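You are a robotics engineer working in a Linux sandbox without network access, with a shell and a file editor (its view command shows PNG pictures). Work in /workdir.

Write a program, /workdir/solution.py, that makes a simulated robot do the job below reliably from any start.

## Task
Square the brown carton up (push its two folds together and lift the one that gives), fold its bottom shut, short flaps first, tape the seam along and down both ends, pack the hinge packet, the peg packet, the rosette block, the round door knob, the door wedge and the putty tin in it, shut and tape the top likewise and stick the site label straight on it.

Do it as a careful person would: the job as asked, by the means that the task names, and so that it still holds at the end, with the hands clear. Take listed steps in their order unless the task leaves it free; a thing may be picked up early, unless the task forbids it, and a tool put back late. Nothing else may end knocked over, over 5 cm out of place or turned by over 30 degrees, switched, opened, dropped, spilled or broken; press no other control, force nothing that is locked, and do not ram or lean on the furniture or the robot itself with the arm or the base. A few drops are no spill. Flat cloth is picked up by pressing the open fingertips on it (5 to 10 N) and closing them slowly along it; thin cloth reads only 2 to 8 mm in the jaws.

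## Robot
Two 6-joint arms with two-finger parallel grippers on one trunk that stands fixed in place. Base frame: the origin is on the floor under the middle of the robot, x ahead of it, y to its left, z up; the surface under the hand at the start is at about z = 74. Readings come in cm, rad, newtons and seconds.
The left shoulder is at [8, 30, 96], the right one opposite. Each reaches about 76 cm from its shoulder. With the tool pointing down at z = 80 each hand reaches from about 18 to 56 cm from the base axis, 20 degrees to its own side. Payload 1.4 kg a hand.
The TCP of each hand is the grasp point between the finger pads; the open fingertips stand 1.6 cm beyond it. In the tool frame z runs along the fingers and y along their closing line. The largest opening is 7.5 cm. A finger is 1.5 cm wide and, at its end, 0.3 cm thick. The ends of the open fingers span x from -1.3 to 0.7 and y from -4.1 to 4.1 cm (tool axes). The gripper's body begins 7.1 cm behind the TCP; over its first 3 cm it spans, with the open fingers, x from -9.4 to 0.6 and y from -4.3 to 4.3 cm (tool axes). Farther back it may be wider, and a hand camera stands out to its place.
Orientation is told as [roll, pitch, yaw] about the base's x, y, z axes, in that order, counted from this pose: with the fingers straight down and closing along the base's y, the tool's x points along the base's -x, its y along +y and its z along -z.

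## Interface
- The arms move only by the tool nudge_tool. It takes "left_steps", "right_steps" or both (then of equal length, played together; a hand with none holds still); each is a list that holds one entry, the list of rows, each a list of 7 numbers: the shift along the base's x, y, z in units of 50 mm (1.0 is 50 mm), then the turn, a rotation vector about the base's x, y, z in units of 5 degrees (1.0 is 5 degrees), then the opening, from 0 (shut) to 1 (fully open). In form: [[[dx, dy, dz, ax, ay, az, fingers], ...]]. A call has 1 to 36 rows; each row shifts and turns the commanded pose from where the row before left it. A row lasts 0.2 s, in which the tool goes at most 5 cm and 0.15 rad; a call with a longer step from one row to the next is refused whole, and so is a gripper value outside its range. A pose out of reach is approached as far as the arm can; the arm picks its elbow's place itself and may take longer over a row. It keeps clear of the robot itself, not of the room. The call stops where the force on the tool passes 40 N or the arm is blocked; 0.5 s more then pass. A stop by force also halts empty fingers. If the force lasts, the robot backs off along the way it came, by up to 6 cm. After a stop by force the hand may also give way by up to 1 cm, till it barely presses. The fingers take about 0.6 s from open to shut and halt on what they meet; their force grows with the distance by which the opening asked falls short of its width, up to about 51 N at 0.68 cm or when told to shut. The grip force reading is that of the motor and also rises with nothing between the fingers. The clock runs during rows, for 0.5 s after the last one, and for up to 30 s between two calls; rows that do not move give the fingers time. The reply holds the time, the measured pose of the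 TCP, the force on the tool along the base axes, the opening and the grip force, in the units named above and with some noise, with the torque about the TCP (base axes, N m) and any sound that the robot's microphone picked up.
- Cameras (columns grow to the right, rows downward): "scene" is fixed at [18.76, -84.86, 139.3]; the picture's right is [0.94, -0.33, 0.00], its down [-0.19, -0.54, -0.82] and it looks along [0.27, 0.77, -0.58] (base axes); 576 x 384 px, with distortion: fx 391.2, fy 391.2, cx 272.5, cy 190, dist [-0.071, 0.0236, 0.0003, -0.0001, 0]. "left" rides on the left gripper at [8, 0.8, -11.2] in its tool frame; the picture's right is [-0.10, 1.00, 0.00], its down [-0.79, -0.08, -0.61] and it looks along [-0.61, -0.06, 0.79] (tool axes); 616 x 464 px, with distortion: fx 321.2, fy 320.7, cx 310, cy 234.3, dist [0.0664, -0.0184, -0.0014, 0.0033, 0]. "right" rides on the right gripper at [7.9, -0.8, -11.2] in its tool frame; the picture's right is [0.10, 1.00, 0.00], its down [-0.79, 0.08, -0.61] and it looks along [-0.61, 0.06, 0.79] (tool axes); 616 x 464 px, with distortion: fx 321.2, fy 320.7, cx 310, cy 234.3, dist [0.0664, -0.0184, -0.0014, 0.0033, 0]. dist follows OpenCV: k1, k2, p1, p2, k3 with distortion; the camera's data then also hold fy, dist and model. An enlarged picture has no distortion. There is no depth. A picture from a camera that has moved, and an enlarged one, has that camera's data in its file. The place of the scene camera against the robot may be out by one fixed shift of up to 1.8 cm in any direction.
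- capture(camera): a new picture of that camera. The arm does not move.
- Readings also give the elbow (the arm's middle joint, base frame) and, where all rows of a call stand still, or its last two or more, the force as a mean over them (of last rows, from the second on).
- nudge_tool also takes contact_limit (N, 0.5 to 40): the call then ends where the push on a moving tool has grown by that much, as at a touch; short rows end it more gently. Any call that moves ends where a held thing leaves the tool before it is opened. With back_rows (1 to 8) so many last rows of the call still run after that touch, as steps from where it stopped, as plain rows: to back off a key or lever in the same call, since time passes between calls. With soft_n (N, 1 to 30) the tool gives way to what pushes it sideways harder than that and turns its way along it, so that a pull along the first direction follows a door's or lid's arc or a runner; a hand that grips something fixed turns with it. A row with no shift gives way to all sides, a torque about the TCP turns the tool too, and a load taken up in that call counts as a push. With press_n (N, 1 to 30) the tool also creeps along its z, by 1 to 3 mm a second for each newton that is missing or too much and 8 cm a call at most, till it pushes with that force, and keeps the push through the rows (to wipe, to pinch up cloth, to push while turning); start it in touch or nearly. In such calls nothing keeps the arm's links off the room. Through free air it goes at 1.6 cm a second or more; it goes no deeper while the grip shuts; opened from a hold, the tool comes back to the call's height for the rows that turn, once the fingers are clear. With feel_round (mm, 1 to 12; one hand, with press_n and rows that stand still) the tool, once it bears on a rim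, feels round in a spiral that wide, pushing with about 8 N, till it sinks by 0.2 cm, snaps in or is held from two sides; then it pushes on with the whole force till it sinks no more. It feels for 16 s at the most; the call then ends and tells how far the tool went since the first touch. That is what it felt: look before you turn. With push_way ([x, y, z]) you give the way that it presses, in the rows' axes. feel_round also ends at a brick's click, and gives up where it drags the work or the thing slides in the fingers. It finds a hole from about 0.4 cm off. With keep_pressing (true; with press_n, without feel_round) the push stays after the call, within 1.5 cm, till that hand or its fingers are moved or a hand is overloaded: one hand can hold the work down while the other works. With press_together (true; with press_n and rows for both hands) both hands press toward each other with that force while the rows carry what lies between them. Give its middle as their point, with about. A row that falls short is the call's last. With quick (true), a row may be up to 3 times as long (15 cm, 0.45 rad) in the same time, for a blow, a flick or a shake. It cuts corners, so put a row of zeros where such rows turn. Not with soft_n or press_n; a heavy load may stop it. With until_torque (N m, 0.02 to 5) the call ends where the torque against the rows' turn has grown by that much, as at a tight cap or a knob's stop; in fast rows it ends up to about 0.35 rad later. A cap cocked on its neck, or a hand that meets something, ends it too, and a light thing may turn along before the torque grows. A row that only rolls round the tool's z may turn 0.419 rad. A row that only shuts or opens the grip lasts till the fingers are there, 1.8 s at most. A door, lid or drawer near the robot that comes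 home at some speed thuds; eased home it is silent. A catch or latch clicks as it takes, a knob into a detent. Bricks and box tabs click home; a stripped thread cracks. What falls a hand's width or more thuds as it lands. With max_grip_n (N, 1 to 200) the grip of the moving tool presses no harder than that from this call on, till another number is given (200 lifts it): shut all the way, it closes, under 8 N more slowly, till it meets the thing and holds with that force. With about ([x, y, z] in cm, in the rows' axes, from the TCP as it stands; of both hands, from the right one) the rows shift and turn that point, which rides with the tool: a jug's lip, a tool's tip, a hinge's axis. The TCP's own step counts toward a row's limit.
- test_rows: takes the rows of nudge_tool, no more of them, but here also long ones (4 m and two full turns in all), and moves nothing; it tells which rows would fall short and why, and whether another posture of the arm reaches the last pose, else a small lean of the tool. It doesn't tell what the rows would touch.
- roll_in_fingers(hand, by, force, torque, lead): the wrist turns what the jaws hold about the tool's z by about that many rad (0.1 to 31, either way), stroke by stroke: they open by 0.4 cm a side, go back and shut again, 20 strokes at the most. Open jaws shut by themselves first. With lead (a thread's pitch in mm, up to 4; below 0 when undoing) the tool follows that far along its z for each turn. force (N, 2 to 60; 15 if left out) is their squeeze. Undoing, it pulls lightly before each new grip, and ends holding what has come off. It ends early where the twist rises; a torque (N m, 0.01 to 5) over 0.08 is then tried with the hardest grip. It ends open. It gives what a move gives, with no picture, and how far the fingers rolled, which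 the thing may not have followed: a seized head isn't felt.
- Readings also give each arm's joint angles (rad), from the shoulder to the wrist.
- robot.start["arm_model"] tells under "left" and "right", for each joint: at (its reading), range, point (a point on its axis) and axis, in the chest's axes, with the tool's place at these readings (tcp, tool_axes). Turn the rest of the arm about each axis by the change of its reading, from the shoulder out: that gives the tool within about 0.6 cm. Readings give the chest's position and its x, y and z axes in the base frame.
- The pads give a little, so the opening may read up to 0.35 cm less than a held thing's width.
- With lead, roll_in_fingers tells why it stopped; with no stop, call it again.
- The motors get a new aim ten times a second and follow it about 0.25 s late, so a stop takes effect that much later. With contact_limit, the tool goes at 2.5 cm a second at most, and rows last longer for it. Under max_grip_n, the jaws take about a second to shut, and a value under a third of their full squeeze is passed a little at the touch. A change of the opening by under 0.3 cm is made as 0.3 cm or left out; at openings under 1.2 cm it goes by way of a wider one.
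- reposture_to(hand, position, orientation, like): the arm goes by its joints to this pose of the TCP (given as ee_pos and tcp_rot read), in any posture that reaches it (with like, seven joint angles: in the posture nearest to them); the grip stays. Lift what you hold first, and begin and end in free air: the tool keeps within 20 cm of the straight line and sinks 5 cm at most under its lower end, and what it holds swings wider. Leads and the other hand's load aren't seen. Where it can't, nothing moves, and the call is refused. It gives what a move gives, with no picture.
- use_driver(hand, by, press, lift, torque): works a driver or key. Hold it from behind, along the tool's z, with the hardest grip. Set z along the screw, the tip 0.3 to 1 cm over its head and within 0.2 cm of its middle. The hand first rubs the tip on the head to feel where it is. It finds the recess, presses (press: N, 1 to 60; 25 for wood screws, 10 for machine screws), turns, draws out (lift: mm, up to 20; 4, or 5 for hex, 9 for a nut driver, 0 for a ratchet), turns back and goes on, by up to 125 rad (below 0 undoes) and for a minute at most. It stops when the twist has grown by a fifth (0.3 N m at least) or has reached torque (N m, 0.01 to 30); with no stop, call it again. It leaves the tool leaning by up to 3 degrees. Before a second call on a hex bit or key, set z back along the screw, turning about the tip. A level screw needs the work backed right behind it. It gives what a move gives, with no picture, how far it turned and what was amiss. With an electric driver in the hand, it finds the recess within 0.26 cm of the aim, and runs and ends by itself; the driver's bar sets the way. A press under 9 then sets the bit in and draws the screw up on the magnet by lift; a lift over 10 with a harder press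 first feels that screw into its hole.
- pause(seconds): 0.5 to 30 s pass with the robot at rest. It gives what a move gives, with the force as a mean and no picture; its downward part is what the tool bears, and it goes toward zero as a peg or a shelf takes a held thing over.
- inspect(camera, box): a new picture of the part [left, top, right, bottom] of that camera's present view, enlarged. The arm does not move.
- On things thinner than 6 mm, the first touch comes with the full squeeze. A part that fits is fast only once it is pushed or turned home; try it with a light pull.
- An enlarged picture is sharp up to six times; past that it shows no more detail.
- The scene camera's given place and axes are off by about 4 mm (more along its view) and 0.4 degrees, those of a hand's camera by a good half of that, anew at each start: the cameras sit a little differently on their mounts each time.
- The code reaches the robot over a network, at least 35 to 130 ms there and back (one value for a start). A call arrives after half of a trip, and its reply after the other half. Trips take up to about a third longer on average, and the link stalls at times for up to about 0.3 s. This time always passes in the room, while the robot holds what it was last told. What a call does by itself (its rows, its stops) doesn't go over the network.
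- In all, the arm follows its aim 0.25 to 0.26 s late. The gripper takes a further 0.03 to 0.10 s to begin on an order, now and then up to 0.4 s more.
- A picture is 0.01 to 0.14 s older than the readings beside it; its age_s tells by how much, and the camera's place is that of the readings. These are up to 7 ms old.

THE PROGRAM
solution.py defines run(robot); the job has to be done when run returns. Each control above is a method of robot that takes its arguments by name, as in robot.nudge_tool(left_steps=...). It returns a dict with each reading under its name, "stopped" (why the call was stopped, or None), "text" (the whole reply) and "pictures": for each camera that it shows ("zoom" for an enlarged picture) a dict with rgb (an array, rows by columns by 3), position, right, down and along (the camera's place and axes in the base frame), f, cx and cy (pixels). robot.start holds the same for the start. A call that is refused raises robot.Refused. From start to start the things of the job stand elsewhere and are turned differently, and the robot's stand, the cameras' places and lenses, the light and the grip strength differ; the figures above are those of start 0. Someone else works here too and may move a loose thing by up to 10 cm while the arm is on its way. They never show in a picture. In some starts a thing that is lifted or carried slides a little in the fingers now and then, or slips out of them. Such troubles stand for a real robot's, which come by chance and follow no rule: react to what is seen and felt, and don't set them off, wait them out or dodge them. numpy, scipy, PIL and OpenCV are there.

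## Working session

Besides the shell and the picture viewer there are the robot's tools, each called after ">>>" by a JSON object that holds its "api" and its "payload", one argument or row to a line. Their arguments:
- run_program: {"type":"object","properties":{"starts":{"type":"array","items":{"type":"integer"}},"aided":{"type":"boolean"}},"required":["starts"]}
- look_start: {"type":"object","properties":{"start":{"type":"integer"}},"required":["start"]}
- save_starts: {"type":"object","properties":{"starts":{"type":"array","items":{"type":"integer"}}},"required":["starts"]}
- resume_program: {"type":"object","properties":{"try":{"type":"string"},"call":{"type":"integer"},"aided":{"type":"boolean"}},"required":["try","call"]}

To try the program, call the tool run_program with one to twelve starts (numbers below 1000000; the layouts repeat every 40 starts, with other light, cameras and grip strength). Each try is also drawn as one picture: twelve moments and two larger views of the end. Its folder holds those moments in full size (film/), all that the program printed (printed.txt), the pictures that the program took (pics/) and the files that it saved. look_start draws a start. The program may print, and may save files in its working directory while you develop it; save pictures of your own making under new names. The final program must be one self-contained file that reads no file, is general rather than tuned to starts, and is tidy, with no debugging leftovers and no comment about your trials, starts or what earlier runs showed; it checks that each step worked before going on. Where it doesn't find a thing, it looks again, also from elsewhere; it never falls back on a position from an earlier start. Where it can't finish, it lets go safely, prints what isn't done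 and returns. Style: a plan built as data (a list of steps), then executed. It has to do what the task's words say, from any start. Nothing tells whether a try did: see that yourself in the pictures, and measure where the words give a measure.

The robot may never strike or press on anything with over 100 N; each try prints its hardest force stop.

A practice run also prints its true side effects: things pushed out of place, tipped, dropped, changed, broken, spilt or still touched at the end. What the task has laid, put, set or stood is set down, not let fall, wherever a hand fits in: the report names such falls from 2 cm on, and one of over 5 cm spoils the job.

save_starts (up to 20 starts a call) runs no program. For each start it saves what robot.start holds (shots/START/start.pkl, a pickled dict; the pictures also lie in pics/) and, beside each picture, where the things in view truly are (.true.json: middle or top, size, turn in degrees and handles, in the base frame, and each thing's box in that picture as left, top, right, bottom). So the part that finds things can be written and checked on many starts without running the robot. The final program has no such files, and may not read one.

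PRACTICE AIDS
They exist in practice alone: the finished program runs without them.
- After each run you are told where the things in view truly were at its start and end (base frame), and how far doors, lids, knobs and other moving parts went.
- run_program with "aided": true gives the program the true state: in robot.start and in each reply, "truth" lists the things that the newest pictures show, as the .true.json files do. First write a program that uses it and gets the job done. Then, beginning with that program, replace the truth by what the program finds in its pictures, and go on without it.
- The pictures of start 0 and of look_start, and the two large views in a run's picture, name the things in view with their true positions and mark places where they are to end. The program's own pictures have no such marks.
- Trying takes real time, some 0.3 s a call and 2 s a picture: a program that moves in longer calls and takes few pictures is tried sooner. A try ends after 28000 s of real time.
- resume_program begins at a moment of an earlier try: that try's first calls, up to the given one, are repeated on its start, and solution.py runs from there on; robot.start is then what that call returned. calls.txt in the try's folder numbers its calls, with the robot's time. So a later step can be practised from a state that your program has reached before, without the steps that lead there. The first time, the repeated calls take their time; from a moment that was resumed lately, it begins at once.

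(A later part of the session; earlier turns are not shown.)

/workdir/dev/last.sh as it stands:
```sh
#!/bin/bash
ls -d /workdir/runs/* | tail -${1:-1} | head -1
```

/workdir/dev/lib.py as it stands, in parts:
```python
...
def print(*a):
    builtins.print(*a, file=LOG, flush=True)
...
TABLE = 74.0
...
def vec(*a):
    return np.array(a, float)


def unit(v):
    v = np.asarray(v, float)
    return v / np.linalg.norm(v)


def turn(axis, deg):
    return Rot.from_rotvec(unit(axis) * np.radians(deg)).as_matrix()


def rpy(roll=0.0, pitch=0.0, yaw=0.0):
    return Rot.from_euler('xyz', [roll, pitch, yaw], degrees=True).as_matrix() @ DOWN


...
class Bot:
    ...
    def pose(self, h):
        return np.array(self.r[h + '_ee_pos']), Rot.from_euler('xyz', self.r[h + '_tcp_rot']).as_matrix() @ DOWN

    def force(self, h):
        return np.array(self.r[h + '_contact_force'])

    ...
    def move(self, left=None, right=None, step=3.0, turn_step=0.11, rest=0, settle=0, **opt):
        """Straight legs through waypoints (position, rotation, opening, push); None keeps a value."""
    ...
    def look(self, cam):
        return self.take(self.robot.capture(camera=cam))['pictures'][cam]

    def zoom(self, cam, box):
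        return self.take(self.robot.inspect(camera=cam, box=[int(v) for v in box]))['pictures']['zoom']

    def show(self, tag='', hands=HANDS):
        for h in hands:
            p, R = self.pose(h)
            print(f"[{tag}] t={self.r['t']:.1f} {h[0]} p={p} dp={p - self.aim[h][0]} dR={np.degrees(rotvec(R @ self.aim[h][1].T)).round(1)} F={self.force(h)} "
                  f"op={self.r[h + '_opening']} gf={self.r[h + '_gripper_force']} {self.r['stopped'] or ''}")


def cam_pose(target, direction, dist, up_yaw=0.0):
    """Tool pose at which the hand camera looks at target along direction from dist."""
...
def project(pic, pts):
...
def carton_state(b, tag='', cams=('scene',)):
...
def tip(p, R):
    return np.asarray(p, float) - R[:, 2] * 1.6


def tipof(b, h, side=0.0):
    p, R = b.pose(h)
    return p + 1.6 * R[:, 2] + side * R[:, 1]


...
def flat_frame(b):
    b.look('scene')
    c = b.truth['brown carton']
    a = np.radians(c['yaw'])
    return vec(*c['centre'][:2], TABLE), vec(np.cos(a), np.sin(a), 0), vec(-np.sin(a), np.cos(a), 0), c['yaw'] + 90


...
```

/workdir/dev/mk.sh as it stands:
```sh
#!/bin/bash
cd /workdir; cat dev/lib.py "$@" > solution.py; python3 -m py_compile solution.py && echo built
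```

>>> {"api": "run_program", "payload": {
  "starts": [0],
  "aided": true
}}

```text
start 0: the program ran to its end; ended at 171 s after 106 calls; force stops 0; side effects: none; picture: runs/017_start0/film.png
truly, at the start (base frame, cm): brown carton middle [43.5, 4.0, 74.2], turned -90.0 degrees; hinge packet middle [35.1, 28.1, 75.4], turned -179.0 degrees; brown carton inside top [39.0, 4.0, 82.8], turned -90.0 degrees; peg packet middle [32.9, 41.0, 75.7], turned -21.0 degrees; rosette block middle [62.6, 12.4, 75.2], turned -23.0 degrees; round door knob middle [46.6, 30.4, 75.9], turned 103.0 degrees; door wedge middle [59.4, 23.2, 75.5], turned -88.0 degrees; putty tin middle [63.4, 35.5, 75.7], turned -34.0 degrees; site label middle [42.0, -50.0, 81.5], turned -90.0 degrees; brown carton back bottom flap middle [34.1, -13.0, 75.2], turned to 0.0 degrees (shut 90.0, open 0.0); brown carton front bottom flap middle [34.1, 4.0, 74.2], turned to 0.0 degrees (shut 90.0, open 0.0); brown carton left bottom flap middle [34.5, 7.5, 74.9], turned to 0.0 degrees (shut 90.0, open 0.0); brown carton right bottom flap middle [34.5, -16.5, 74.5], turned to -0.0 degrees (shut 90.0, open 0.0); brown carton back wall middle [43.5, -13.0, 75.2], turned to 178.0 degrees (shut 90.0, open 0.0); brown carton left wall middle [43.5, 7.5, 74.9], turned to 2.0 degrees (shut 90.0, open 0.0); brown carton right wall middle [43.5, -16.5, 74.5], turned to 2.0 degrees (shut 90.0, open 0.0)
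truly, at the end (base frame, cm): brown carton middle [42.1, 5.5, 74.2], turned -88.0 degrees; hinge packet middle [35.1, 28.1, 75.4], turned -179.0 degrees; brown carton inside top [37.6, 5.3, 82.8], turned -88.0 degrees; peg packet middle [32.9, 41.0, 75.7], turned -21.0 degrees; rosette block middle [62.6, 12.4, 75.2], turned -23.0 degrees; round door knob middle [46.6, 30.4, 75.9], turned 103.0 degrees; door wedge middle [59.4, 23.2, 75.5], turned -88.0 degrees; putty tin middle [63.4, 35.5, 75.7], turned -34.0 degrees; site label middle [42.0, -50.0, 81.5], turned -90.0 degrees; brown carton right wall middle [42.9, -15.0, 74.5], turned to 2.0 degrees (shut 90.0, open 0.0); brown carton left wall middle [42.0, 9.0, 74.9], turned to 2.0 degrees (shut 90.0, open 0.0); brown carton back wall middle [42.8, -11.5, 75.2], turned to 178.0 degrees (shut 90.0, open 0.0); brown carton right bottom flap middle [33.9, -15.4, 74.5], turned to -0.0 degrees (shut 90.0, open 0.0); brown carton right top flap middle [51.9, -14.6, 74.5], turned to -0.0 degrees (shut 90.0, open 0.0); blue tape gun middle [45.7, -37.0, 76.9], turned -5.0 degrees; brown carton left bottom flap middle [33.0, 8.6, 74.9], turned to 0.0 degrees (shut 90.0, open 0.0)
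truly, parts that move: brown carton back bottom flap turns from 90 (shut) to 0 (open) degrees: 0 at the start, 0 to 0 on the way, 0 at the end; brown carton front bottom flap turns from 90 (shut) to 0 (open) degrees: 0 at the start, 0 to 0 on the way, 0 at the end; brown carton left bottom flap turns from 90 (shut) to 0 (open) degrees: 0 at the start, 0 to 0 on the way, 0 at the end; brown carton right bottom flap turns from 90 (shut) to 0 (open) degrees: -0 at the start, -0 to -0 on the way, -0 at the end; brown carton back wall turns from 90 (shut) to 0 (open) degrees: 178 at the start, 170.7 to 178 on the way, 178 at the end; brown carton left wall turns from 90 (shut) to 0 (open) degrees: 2 at the start, 2 to 9.3 on the way, 2 at the end; brown carton right wall turns from 90 (shut) to 0 (open) degrees: 2 at the start, 2 to 9.3 on the way, 2 at the end; brown carton left top flap turns from 90 (shut) to 0 (open) degrees: 0 at the start, 0 to 0 on the way, 0 at the end
```

```bash
cd /workdir; cat $(dev/last.sh)/log.txt | cut -c1-200
```

```text
=== config -25 10 0.35 [43.5  4.  74. ] 0.0 zr 0.53 hover 0.49
F 9 th 2.0 tilt 1 [-1.   0.5  1.1] [ 0.2  0.1 -2. ] [ 42.82 -19.36  77.41]
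=== config -25 5 0.35 [43.4  2.  74. ] 1.0 zr 1.24 hover 0.43
F 9 th 2.0 tilt 0 [-2.3  1.8  0.8] [ 1.1 -0.2 -1.4] [ 43.41 -20.3   77.79]
=== config -25 0 0.35 [43.2  0.6 74. ] 2.0 zr -0.17 hover 0.2
F 18 th 8.3 tilt 0 [ 0.5 12.6  4.3] [ -0.1 -15.2  -1. ] [ 43.98 -26.54  75.92]
=== config -25 -6 0.35 [43.2  1.6 74. ] 2.0 zr -0.1 hover 0.35
F 18 th 7.8 tilt 0 [ 0.6 11.4  3.9] [  0.8 -16.   -0.9] [ 43.89 -25.31  76.08]
=== config -25 15 0.35 [43.1  2.8 74. ] 2.0 zr -0.32 hover 0.18
F 27 th 9.2 tilt 0 [-1.4 19.9  3. ] [  1.2 -22.9  -0.5] [ 44.28 -23.69  76.1 ]
=== config -18 5 0.35 [43.   3.9 74. ] 2.0 zr -0.2 hover 0.4
F 21 th 7.7 tilt 0 [-0.7 15.2  3.4] [  1.7 -17.6  -1.4] [ 43.76 -22.82  75.98]
=== config -32 5 0.35 [42.8  5.  74. ] 2.0 zr -0.25 hover 0.24
F 21 th 8.7 tilt 0 [-2.3 16.   3.6] [  2.  -18.4   0. ] [ 43.43 -21.72  76.12]
=== config -12 5 0.35 [42.6  5.5 74. ] 2.0 zr -0.2 hover 0.34
F 27 th 9.1 tilt 0 [ 0.5 19.9  2.4] [  2.5 -22.4   0.4] [ 42.96 -20.82  76.38]
=== config -25 5 0.7 [42.2  5.5 74. ] 2.0 zr -0.23 hover 0.49
F 24 th 9.3 tilt 0 [-3.1 17.5  3.8] [  1.  -19.5  -0.4] [ 42.57 -20.99  76.46]
```

```bash
cd /workdir
cat > dev/e4.py <<'E'
def square(b):
    c,e,n,yaw=flat_frame(b)
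    RL=rpy(-25,0,yaw); RR=rpy(-5,-20,yaw)
    low=lambda: tipof(b,'right')
    pl=c-12.7*e; pr=c+30.0*e-n*0.5
    b.move(left=[(tip(pl+6*Z,RL),RL,0)],right=[(tip(pr+12*Z,RR),RR,0),(tip(pr+6*Z,RR),)])
    b.move(left=[(tip(pl-.3*Z,RL),)],right=[(tip(pr-.1*Z,RR),)],step=1,rest=1); b.show('down')
    zr=low()[2]-TABLE; print(zr)
    pr=pr+Z*(zr+.3)
    b.move(right=[(tip(pr,RR),),(tip(pr-2.5*e,RR),),(None,None,None,-4*e)],step=0.5); b.show('touch')
    pr=pr+e*((low()-pr)@e)
    b.move(right=[(tip(pr,RR),None,None,-9*e),(tip(pr+1.8*Z,RR),)],step=0.5)
    for F in (15,20,25,30):
        b.move(right=[(None,None,None,-e*F)],left=[(None,None,None,e*F*0.8)])
        th=180-b.truth['brown carton back wall']['now']; print('F',F,'th',round(th,1),'tilt',b.truth['brown carton']['tilt'],b.force('left'),b.force('right'),low())
    assert th>4
    B=pr-17*e
    def arc(a,R=RR,r=17.0): return tip(B+r*(e*np.cos(np.radians(a))+Z*np.sin(np.radians(a))),R)
    b.move(right=[(arc(12),None,None,-15*e),(arc(25),None,None,-8*e),(arc(40,r=16.7),None,None,-4*e)],left=[(None,None,None,12*e),(None,None,None,6*e),(None,None,None,3*e)],step=1.5); b.show('40'); carton_state(b,'40')
    b.move(right=[(arc(60,r=16.4),),(arc(75,r=16.2),),(arc(88,r=16.0),)],step=1.5); b.show('88'); carton_state(b,'88')
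    b.move(left=[(tip(pl+1.5*Z,RL),)],step=1); b.show('lup'); carton_state(b,'lup')
    B=B+9*e; pl=pl+9*e
    b.move(left=[(tip(pl+1.5*Z,RL),)],right=[(arc(88,r=16.0),)],step=1.5); b.show('shift'); carton_state(b,'shift')
    R2=rpy(-22,-20,yaw)
    b.move(right=[(arc(90,R2,15.7),R2,None,-2.5*e-7*Z)],step=1.5); b.show('press'); carton_state(b,'press')
    b.move(left=[(tip(pl+2*Z-4*e,RL),None,None,0*e),(tip(pl+10*Z-10*e,RL),),(vec(35,34,100),rpy())]); b.show('lfree'); carton_state(b,'lfree')
    for a in (110,125,140,150,156):
        b.move(right=[(arc(a,R2,15.7),None,None,-1*e-(6 if a<120 else 3)*Z)],step=1.5,rest=1); b.show(f'a{a}',['right']); carton_state(b,f'a{a}')
    for a in (140,120,100):
        b.move(right=[(arc(a,R2,16),None,None,0*e)],step=1.5); b.show(f'a{a}',['right']); carton_state(b,f'a{a}')
    b.move(right=[(arc(80,R2,17),),(arc(60,R2,20),),(arc(60,R2,20)+8*Z,)],step=1.5)
    carton_state(b,'rel')
def run(robot):
    b=Bot(robot)
    square(b)
    robot.pause(seconds=10)
    carton_state(b,'rel10')
E
dev/mk.sh dev/e4.py
```

```text
built
```

>>> {"api": "run_program", "payload": {
  "starts": [0],
  "aided": true
}}

```text
start 0: the program ran to its end; ended at 56 s after 41 calls; force stops 0; side effects: none; picture: runs/018_start0/film.png
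truly, at the start (base frame, cm): brown carton middle [43.5, 4.0, 74.2], turned -90.0 degrees; hinge packet middle [35.1, 28.1, 75.4], turned -179.0 degrees; brown carton inside top [39.0, 4.0, 82.8], turned -90.0 degrees; peg packet middle [32.9, 41.0, 75.7], turned -21.0 degrees; rosette block middle [62.6, 12.4, 75.2], turned -23.0 degrees; round door knob middle [46.6, 30.4, 75.9], turned 103.0 degrees; door wedge middle [59.4, 23.2, 75.5], turned -88.0 degrees; putty tin middle [63.4, 35.5, 75.7], turned -34.0 degrees; site label middle [42.0, -50.0, 81.5], turned -90.0 degrees; brown carton back bottom flap middle [34.1, -13.0, 75.2], turned to 0.0 degrees (shut 90.0, open 0.0); brown carton front bottom flap middle [34.1, 4.0, 74.2], turned to 0.0 degrees (shut 90.0, open 0.0); brown carton left bottom flap middle [34.5, 7.5, 74.9], turned to 0.0 degrees (shut 90.0, open 0.0); brown carton right bottom flap middle [34.5, -16.5, 74.5], turned to -0.0 degrees (shut 90.0, open 0.0); brown carton back wall middle [43.5, -13.0, 75.2], turned to 178.0 degrees (shut 90.0, open 0.0); brown carton left wall middle [43.5, 7.5, 74.9], turned to 2.0 degrees (shut 90.0, open 0.0); brown carton right wall middle [43.5, -16.5, 74.5], turned to 2.0 degrees (shut 90.0, open 0.0)
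truly, at the end (base frame, cm): brown carton middle [44.7, -1.8, 74.2], turned -97.0 degrees; hinge packet middle [35.1, 28.1, 75.4], turned -179.0 degrees; brown carton inside top [40.3, -1.3, 82.8], turned -97.0 degrees; peg packet middle [32.9, 41.0, 75.7], turned -21.0 degrees; round door knob middle [46.6, 30.4, 75.9], turned 103.0 degrees; door wedge middle [59.4, 23.2, 75.5], turned -88.0 degrees; putty tin middle [63.4, 35.5, 75.7], turned -34.0 degrees; site label middle [42.0, -50.0, 81.5], turned -90.0 degrees; brown carton right wall middle [43.2, -14.5, 82.8], turned to 86.3 degrees (shut 90.0, open 0.0); brown carton right top flap middle [52.1, -15.6, 82.8], turned to -0.0 degrees (shut 90.0, open 0.0); brown carton right bottom flap middle [34.3, -13.4, 82.8], turned to -0.0 degrees (shut 90.0, open 0.0); brown carton back wall middle [44.6, -2.9, 91.5], turned to 93.7 degrees (shut 90.0, open 0.0); brown carton back top flap middle [53.9, -4.1, 91.5], turned to 0.0 degrees (shut 90.0, open 0.0); blue tape gun middle [45.9, -35.3, 76.9], turned 5.0 degrees; brown carton back bottom flap middle [35.3, -1.8, 91.5], turned to 0.0 degrees (shut 90.0, open 0.0); brown carton left bottom flap middle [37.2, 10.8, 82.9], turned to 0.0 degrees (shut 90.0, open 0.0)
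truly, parts that move: brown carton back bottom flap turns from 90 (shut) to 0 (open) degrees: 0 at the start, 0 to 0 on the way, 0 at the end; brown carton front bottom flap turns from 90 (shut) to 0 (open) degrees: 0 at the start, 0 to 0.1 on the way, 0.1 at the end; brown carton left bottom flap turns from 90 (shut) to 0 (open) degrees: 0 at the start, 0 to 0 on the way, 0 at the end; brown carton right bottom flap turns from 90 (shut) to 0 (open) degrees: -0 at the start, -0 to -0 on the way, -0 at the end; brown carton back wall turns from 90 (shut) to 0 (open) degrees: 178 at the start, 45 to 178 on the way, 93.7 at the end; brown carton left wall turns from 90 (shut) to 0 (open) degrees: 2 at the start, 2 to 95.4 on the way, 95.1 at the end; brown carton right wall turns from 90 (shut) to 0 (open) degrees: 2 at the start, 2 to 135 on the way, 86.3 at the end; brown carton left top flap turns from 90 (shut) to 0 (open) degrees: 0 at the start, 0 to 0 on the way, 0 at the end
```

```bash
cd /workdir; cat $(dev/last.sh)/log.txt | cut -c1-200
```

```text
[down] t=5.5 l p=[43.24 17.27 75.46] dp=[-0.26 -0.11  0.31] dR=[0.1 0.2 0.2] F=[1.4 1.4 4.1] op=0.0 gf=39.4 
[down] t=5.5 r p=[ 41.94 -26.05  75.9 ] dp=[-0.51 -0.19  0.5 ] dR=[-0.4  0.9 -0. ] F=[-1.6 -0.3  9.2] op=0.0 gf=38.8 
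0.3945700306933304
[touch] t=7.9 l p=[43.23 17.29 75.46] dp=[-0.27 -0.09  0.31] dR=[0.  0.2 0.3] F=[0.9 1.  5.1] op=0.0 gf=39.1 
[touch] t=7.9 r p=[ 42.16 -23.61  76.19] dp=[-0.29 -0.25 -0.  ] dR=[-0.7  0.8 -0.1] F=[-2.2 -6.2  0.6] op=0.0 gf=39.3 
F 15 th 2.0 tilt 2 [-0.3 12.5  4.3] [  0.  -11.7  -2. ] [ 41.71 -23.38  76.35]
F 20 th 7.8 tilt 0 [ 1.1 15.7  5.1] [ -1.9 -16.6  -1.5] [ 41.59 -23.1   76.47]
F 25 th 8.7 tilt 0 [ 0.2 19.9  4.8] [  0.1 -21.2   0. ] [ 41.55 -22.86  76.73]
F 30 th 9.5 tilt 0 [-1.8 21.6  2.9] [ -0.7 -24.6   1.2] [ 41.52 -22.6   76.93]
[40] t=18.3 l p=[43.08 17.23 75.47] dp=[-0.42 -0.15  0.32] dR=[-0.2  0.5  0.1] F=[-1.3  5.5  4.2] op=0.0 gf=39.0 
[40] t=18.3 r p=[ 42.05 -19.44  86.99] dp=[-0.4  -0.02  0.06] dR=[-0.2  0.6  0.2] F=[-0.6 -4.6 -1.3] op=0.0 gf=39.3 
<40> c=[44.7, 4.8, 74.2] yaw=-93.0 tilt=0 sz=[24.0, 10.1, 0.4] in=[40.2, 5.0, 82.9],-93.0 bw=138.7 lbf=0.0 ltf=0.0 lw=41.3 rbf=-0.0 rtf=-0.0 rw=41.3
[88] t=21.0 l p=[43.08 17.24 75.47] dp=[-0.42 -0.14  0.32] dR=[-0.3  0.6  0.1] F=[-1.9  4.3  4.6] op=0.0 gf=38.9 
[88] t=21.0 r p=[42.2  -6.55 92.82] dp=[-0.25  0.64  0.64] dR=[ 1.8 -0.1  0.5] F=[-3.8 -4.6 -0.5] op=0.0 gf=39.9 
<88> c=[44.6, 4.5, 74.3] yaw=-94.0 tilt=1 sz=[24.0, 10.1, 0.4] in=[40.2, 4.7, 83.0],-94.0 bw=88.8 lbf=0.0 ltf=0.0 lw=91.2 rbf=-0.0 rtf=-0.0 rw=91.2
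[lup] t=22.1 l p=[43.22 17.17 76.3 ] dp=[-0.28 -0.21 -0.65] dR=[-0.5  1.   0.1] F=[-0.6  3.9 -4. ] op=0.0 gf=39.5 
[lup] t=22.1 r p=[42.11 -6.58 92.78] dp=[-0.34  0.61  0.6 ] dR=[1.5 0.1 0. ] F=[-2.9 -5.3  0.8] op=0.0 gf=39.7 
<lup> c=[44.7, 4.5, 74.6] yaw=-94.0 tilt=2 sz=[24.0, 10.1, 0.4] in=[40.2, 4.5, 83.3],-94.0 bw=87.3 lbf=0.0 ltf=0.0 lw=92.7 rbf=-0.0 rtf=-0.0 rw=92.7
[shift] t=24.0 l p=[43.28  8.07 77.04] dp=[-0.22 -0.31  0.09] dR=[-0.8  0.1 -0.7] F=[-4.6  4.1 -0.1] op=0.0 gf=39.2 
[shift] t=24.0 r p=[ 41.82 -15.75  92.35] dp=[-0.63  0.44  0.17] dR=[ 0.9  1.1 -0.3] F=[ 3.1 -1.1  3. ] op=0.0 gf=39.2 
<shift> c=[44.5, -4.3, 74.9] yaw=-95.0 tilt=3 sz=[24.0, 10.1, 0.4] in=[40.0, -4.4, 83.5],-95.0 bw=86.1 lbf=0.0 ltf=0.0 lw=93.9 rbf=-0.0 rtf=-0.0 rw=93.9
[press] t=25.8 l p=[43.37  8.18 76.87] dp=[-0.13 -0.2  -0.08] dR=[ 0.   0.1 -0.1] F=[-4.5  4.9 -0.1] op=0.0 gf=39.6 
[press] t=25.8 r p=[ 41.74 -15.07  92.09] dp=[-0.75  0.1   0.3 ] dR=[0.6 2.1 1.3] F=[-1.5 -4.   7.9] op=0.0 gf=39.8 
<press> c=[44.6, -4.5, 74.8] yaw=-95.0 tilt=3 sz=[24.0, 10.1, 0.4] in=[40.1, -4.5, 83.4],-95.0 bw=84.9 lbf=0.0 ltf=0.0 lw=95.1 rbf=-0.0 rtf=-0.0 rw=95.1
[lfree] t=29.2 l p=[ 35.13  33.84 100.03] dp=[ 0.13 -0.16  0.03] dR=[-0.6 -0.6  0.1] F=[-0.7  0.5 -0.8] op=0.0 gf=38.6 
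[lfree] t=29.2 r p=[ 41.37 -14.7   90.9 ] dp=[-1.12  0.47 -0.89] dR=[ 0.3  3.3 -0.3] F=[-0.7 -1.9  3.3] op=0.0 gf=39.3 
<lfree> c=[44.6, -3.7, 74.2] yaw=-95.0 tilt=0 sz=[24.0, 10.1, 0.4] in=[40.2, -3.3, 82.8],-95.0 bbf=0.0 btf=0.0 bw=86.3 fbf=0.0 rbf=-0.0 rtf=-0.0 rw=93.7
[a110] t=30.9 r p=[41.53 -9.55 89.37] dp=[-0.96  0.25 -1.47] dR=[ 0.7  3.  -0.5] F=[-3.7 -3.3  0.1] op=0.0 gf=39.2 
<a110> c=[44.6, -3.3, 74.2] yaw=-96.0 tilt=0 sz=[24.0, 10.1, 0.4] in=[40.2, -2.9, 82.8],-96.0 bbf=0.0 btf=0.0 bw=68.3 fbf=0.0 rbf=-0.0 rtf=-0.0 rw=111.7
[a125] t=32.5 r p=[41.64 -5.92 88.22] dp=[-0.85  0.25 -0.73] dR=[ 0.4  2.  -0.3] F=[-4.5 -4.8 -0.6] op=0.0 gf=39.5 
<a125> c=[44.6, -2.5, 74.2] yaw=-97.0 tilt=0 sz=[24.0, 10.1, 0.4] in=[40.2, -1.9, 82.8],-97.0 bbf=0.0 btf=0.0 bw=58.5 fbf=0.0 rbf=-0.0 rtf=-0.0 rw=121.5
[a140] t=34.0 r p=[41.76 -3.22 85.93] dp=[-0.73 -0.08 -0.25] dR=[-0.3  1.6 -0.1] F=[-4.2 -5.8  1. ] op=0.0 gf=39.1 
<a140> c=[44.6, -2.4, 74.2] yaw=-97.0 tilt=0 sz=[24.0, 10.1, 0.4] in=[40.2, -1.9, 82.8],-97.0 bbf=0.0 bw=45.0 fbf=0.0 ftf=0.1 rbf=-0.0 rtf=-0.0 rw=135.0
[a150] t=35.2 r p=[41.76 -3.15 85.41] dp=[-0.73 -1.58  1.47] dR=[-3.7  1.6  0.5] F=[-3.5 -7.6  6.4] op=0.0 gf=38.7 
<a150> c=[44.6, -2.4, 74.2] yaw=-97.0 tilt=0 sz=[24.0, 10.1, 0.4] in=[40.2, -1.9, 82.8],-97.0 bbf=0.0 bw=45.0 fbf=0.0 ftf=0.1 rbf=-0.0 rtf=-0.0 rw=135.0
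[a156] t=36.8 r p=[41.74 -3.34 84.96] dp=[-0.75 -2.51  2.49] dR=[-5.9  1.9  0.9] F=[-3.6 -6.2 10.6] op=0.0 gf=39.6 
<a156> c=[44.6, -2.4, 74.2] yaw=-97.0 tilt=0 sz=[24.0, 10.1, 0.4] in=[40.2, -1.9, 82.8],-97.0 bbf=0.0 bw=45.0 fbf=0.0 ftf=0.1 rbf=-0.0 rtf=-0.0 rw=135.0
[a140] t=38.1 r p=[41.96 -4.05 86.12] dp=[-0.53 -1.14 -0.25] dR=[-3.2  1.5  0.1] F=[3.  3.9 0.7] op=0.0 gf=39.1 
<a140> c=[44.7, -1.8, 74.2] yaw=-97.0 tilt=0 sz=[24.0, 10.1, 0.4] in=[40.3, -1.3, 82.8],-97.0 bbf=0.0 bw=49.6 fbf=0.1 ftf=0.1 rbf=-0.0 rtf=-0.0 rw=130.4
[a120] t=39.5 r p=[42.65 -7.57 89.72] dp=[ 0.16 -0.4  -0.23] dR=[-1.2 -0.5 -0.4] F=[3.6 3.4 1.2] op=0.0 gf=39.1 
<a120> c=[44.7, -1.8, 74.2] yaw=-97.0 tilt=0 sz=[24.0, 10.1, 0.4] in=[40.3, -1.3, 82.8],-97.0 bbf=0.0 btf=0.0 bw=66.8 fbf=0.1 rbf=-0.0 rtf=-0.0 rw=113.2
[a100] t=41.0 r p=[ 42.5  -12.59  91.6 ] dp=[ 0.01 -0.2  -0.25] dR=[-0.8  0.1 -0.7] F=[2.7 3.5 0.5] op=0.0 gf=39.2 
<a100> c=[44.7, -1.8, 74.2] yaw=-97.0 tilt=0 sz=[24.0, 10.1, 0.4] in=[40.3, -1.3, 82.8],-97.0 bbf=0.0 btf=0.0 bw=85.7 fbf=0.1 rbf=-0.0 rtf=-0.0 rw=94.3
<rel> c=[44.7, -1.8, 74.2] yaw=-97.0 tilt=0 sz=[24.0, 10.1, 0.4] in=[40.3, -1.3, 82.8],-97.0 bbf=0.0 btf=0.0 bw=93.7 rbf=-0.0 rtf=-0.0 rw=86.3
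<rel10> c=[44.7, -1.8, 74.2] yaw=-97.0 tilt=0 sz=[24.0, 10.1, 0.4] in=[40.3, -1.3, 82.8],-97.0 bbf=0.0 btf=0.0 bw=93.7 rbf=-0.0 rtf=-0.0 rw=86.3
```

```bash
cd /workdir
cat >> dev/lib.py <<'E'


ROLLER = vec(14.15, -5.05, 0)


def gun_frame(T, phi):
    s, c = np.sin(np.radians(phi)), np.cos(np.radians(phi))
    u, v = -Z * c + T * s, -Z * s - T * c
    return np.column_stack([u, v, np.cross(u, v)])


def watch(target, direction, dist):
    """Tool pose whose camera sees target in the free half of the picture."""
    a = unit(direction)
    eye = np.asarray(target, float) - a * dist
    a = turn(np.cross(a, Z), 16) @ a
    return cam_pose(eye, a, 0.0)


def spot(b, cam, point, half=60):
    pic = b.look(cam)
    u, v = project(pic, point)
    H, W = pic['rgb'].shape[:2]
    u, v = np.clip(u, half * 4 / 3, W - half * 4 / 3), np.clip(v, half, H - half)
    return b.zoom(cam, [u - half * 4 / 3, v - half, u + half * 4 / 3, v + half])
E
cat > dev/e5.py <<'E'
def run(robot):
    b=Bot(robot)
    b.move(right=[(vec(30,-25,100),rpy())]); b.look('right'); b.look('scene')
    g=b.truth.get('blue tape gun'); print(g); print(list(b.truth))
    G=turn(Z,g['yaw']); o=vec(*g['centre'])
    gp,gR=vec(-6.5,-1.7,0),rpy(0,-35,0)
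    p,R=o+G@gp,G@gR
    b.move(right=[(p-R[:,2]*5+4*Z,R,0.7),(p-R[:,2]*4,),(p,)],step=2,settle=2); b.show('at',['right'])
    b.move(right=[(None,None,0)],rest=2); b.show('grip',['right']); b.look('right')
    g=b.truth['blue tape gun']; print(g)
    G=turn(Z,g['yaw']); o=vec(*g['centre']); p,R=b.pose('right'); gp,gR=G.T@(p-o),G.T@R; print(gp)
    b.move(right=[(p+Z*10,)],rest=2); b.show('lift',['right']); print(b.truth['blue tape gun'])
    T=Y
    def at(r,phi):
        G=gun_frame(T,phi); return r+G@(gp-ROLLER),G@gR
    def roller():
        p,R=b.pose('right'); return p+R@gR.T@(ROLLER-gp)
    def st(tag,pic=True):
        g=b.truth['blue tape gun']
        print(tag,'roller',roller(),'F',b.force('right'),'M',b.r['right_moment'],'op',b.r['right_opening'],g['centre'],g['yaw'],g['tilt'],b.truth['brown carton']['centre'])
        if pic: spot(b,'left',roller()+Z*1,55)
    b.move(right=[(p+Z*22,),at(vec(46,-20,88),0)],left=[watch((46,-12,77),(0.75,-0.55,-0.3),34)])
    b.move(right=[at(vec(46,-20,80),0)],settle=2); st('air')
    for z in (77,76,75,74):
        b.move(right=[at(vec(46,-20,z),0)],step=1); st(f'z{z}',z in(76,74))
    for y in (-18,-16,-13,-10,-7):
        b.move(right=[at(vec(46,y,74),0)],step=1); st(f'y{y}',y in(-16,-10,-7))
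    for phi in (20,40,50,60,70):
        b.move(right=[at(vec(46,-7,74.5),phi)],step=1,turn_step=.07); st(f'phi{phi}',phi>30)
    b.move(right=[at(vec(46,-7,80),70)],step=1); st('up')
    b.move(right=[at(vec(46,-7,86),30)],step=1); st('up')
    b.look('scene'); print(b.truth.keys())
E
dev/mk.sh dev/e5.py
```

```text
built
```

>>> {"api": "run_program", "payload": {
  "starts": [0],
  "aided": true
}}

```text
start 0: the program ran to its end; ended at 36 s after 53 calls; force stops 0; side effects: site tape gun is still touched; picture: runs/019_start0/film.png
truly, at the start (base frame, cm): brown carton middle [43.5, 4.0, 74.2], turned -90.0 degrees; hinge packet middle [35.1, 28.1, 75.4], turned -179.0 degrees; brown carton inside top [39.0, 4.0, 82.8], turned -90.0 degrees; peg packet middle [32.9, 41.0, 75.7], turned -21.0 degrees; rosette block middle [62.6, 12.4, 75.2], turned -23.0 degrees; round door knob middle [46.6, 30.4, 75.9], turned 103.0 degrees; door wedge middle [59.4, 23.2, 75.5], turned -88.0 degrees; putty tin middle [63.4, 35.5, 75.7], turned -34.0 degrees; site label middle [42.0, -50.0, 81.5], turned -90.0 degrees; brown carton back bottom flap middle [34.1, -13.0, 75.2], turned to 0.0 degrees (shut 90.0, open 0.0); brown carton front bottom flap middle [34.1, 4.0, 74.2], turned to 0.0 degrees (shut 90.0, open 0.0); brown carton left bottom flap middle [34.5, 7.5, 74.9], turned to 0.0 degrees (shut 90.0, open 0.0); brown carton right bottom flap middle [34.5, -16.5, 74.5], turned to -0.0 degrees (shut 90.0, open 0.0); brown carton back wall middle [43.5, -13.0, 75.2], turned to 178.0 degrees (shut 90.0, open 0.0); brown carton left wall middle [43.5, 7.5, 74.9], turned to 2.0 degrees (shut 90.0, open 0.0); brown carton right wall middle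 [43.5, -16.5, 74.5], turned to 2.0 degrees (shut 90.0, open 0.0)
truly, at the end (base frame, cm): brown carton middle [43.5, 4.0, 74.2], turned -90.0 degrees; hinge packet middle [35.1, 28.1, 75.4], turned -179.0 degrees; brown carton inside top [39.0, 4.0, 82.8], turned -90.0 degrees; peg packet middle [32.9, 41.0, 75.7], turned -21.0 degrees; rosette block middle [62.6, 12.4, 75.2], turned -23.0 degrees; round door knob middle [46.6, 30.4, 75.9], turned 103.0 degrees; door wedge middle [59.4, 23.2, 75.5], turned -88.0 degrees; putty tin middle [63.4, 35.5, 75.7], turned -34.0 degrees; site label middle [42.0, -50.0, 81.5], turned -90.0 degrees; blue tape gun middle [41.6, -22.8, 93.0], turned 90.0 degrees; brown carton front bottom flap middle [34.1, 4.0, 74.2], turned to 0.0 degrees (shut 90.0, open 0.0); brown carton left bottom flap middle [34.5, 7.5, 74.9], turned to 0.0 degrees (shut 90.0, open 0.0); brown carton back bottom flap middle [34.1, -13.0, 75.2], turned to 0.0 degrees (shut 90.0, open 0.0); brown carton left wall middle [43.5, 7.5, 74.9], turned to 2.0 degrees (shut 90.0, open 0.0); brown carton right bottom flap middle [34.5, -16.5, 74.5], turned to -0.0 degrees (shut 90.0, open 0.0); brown carton back wall middle [43.5, -13.0, 75.2], turned to 178.0 degrees (shut 90.0, open 0.0)
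truly, parts that move: brown carton back bottom flap turns from 90 (shut) to 0 (open) degrees: 0 at the start, 0 to 0 on the way, 0 at the end; brown carton front bottom flap turns from 90 (shut) to 0 (open) degrees: 0 at the start, 0 to 0 on the way, 0 at the end; brown carton left bottom flap turns from 90 (shut) to 0 (open) degrees: 0 at the start, 0 to 0 on the way, 0 at the end; brown carton right bottom flap turns from 90 (shut) to 0 (open) degrees: -0 at the start, -0 to -0 on the way, -0 at the end; brown carton back wall turns from 90 (shut) to 0 (open) degrees: 178 at the start, 178 to 178 on the way, 178 at the end; brown carton left wall turns from 90 (shut) to 0 (open) degrees: 2 at the start, 2 to 2 on the way, 2 at the end; brown carton right wall turns from 90 (shut) to 0 (open) degrees: 2 at the start, 2 to 2 on the way, 2 at the end; brown carton back top flap turns from 90 (shut) to 0 (open) degrees: 0 at the start, 0 to 0 on the way, 0 at the end
```

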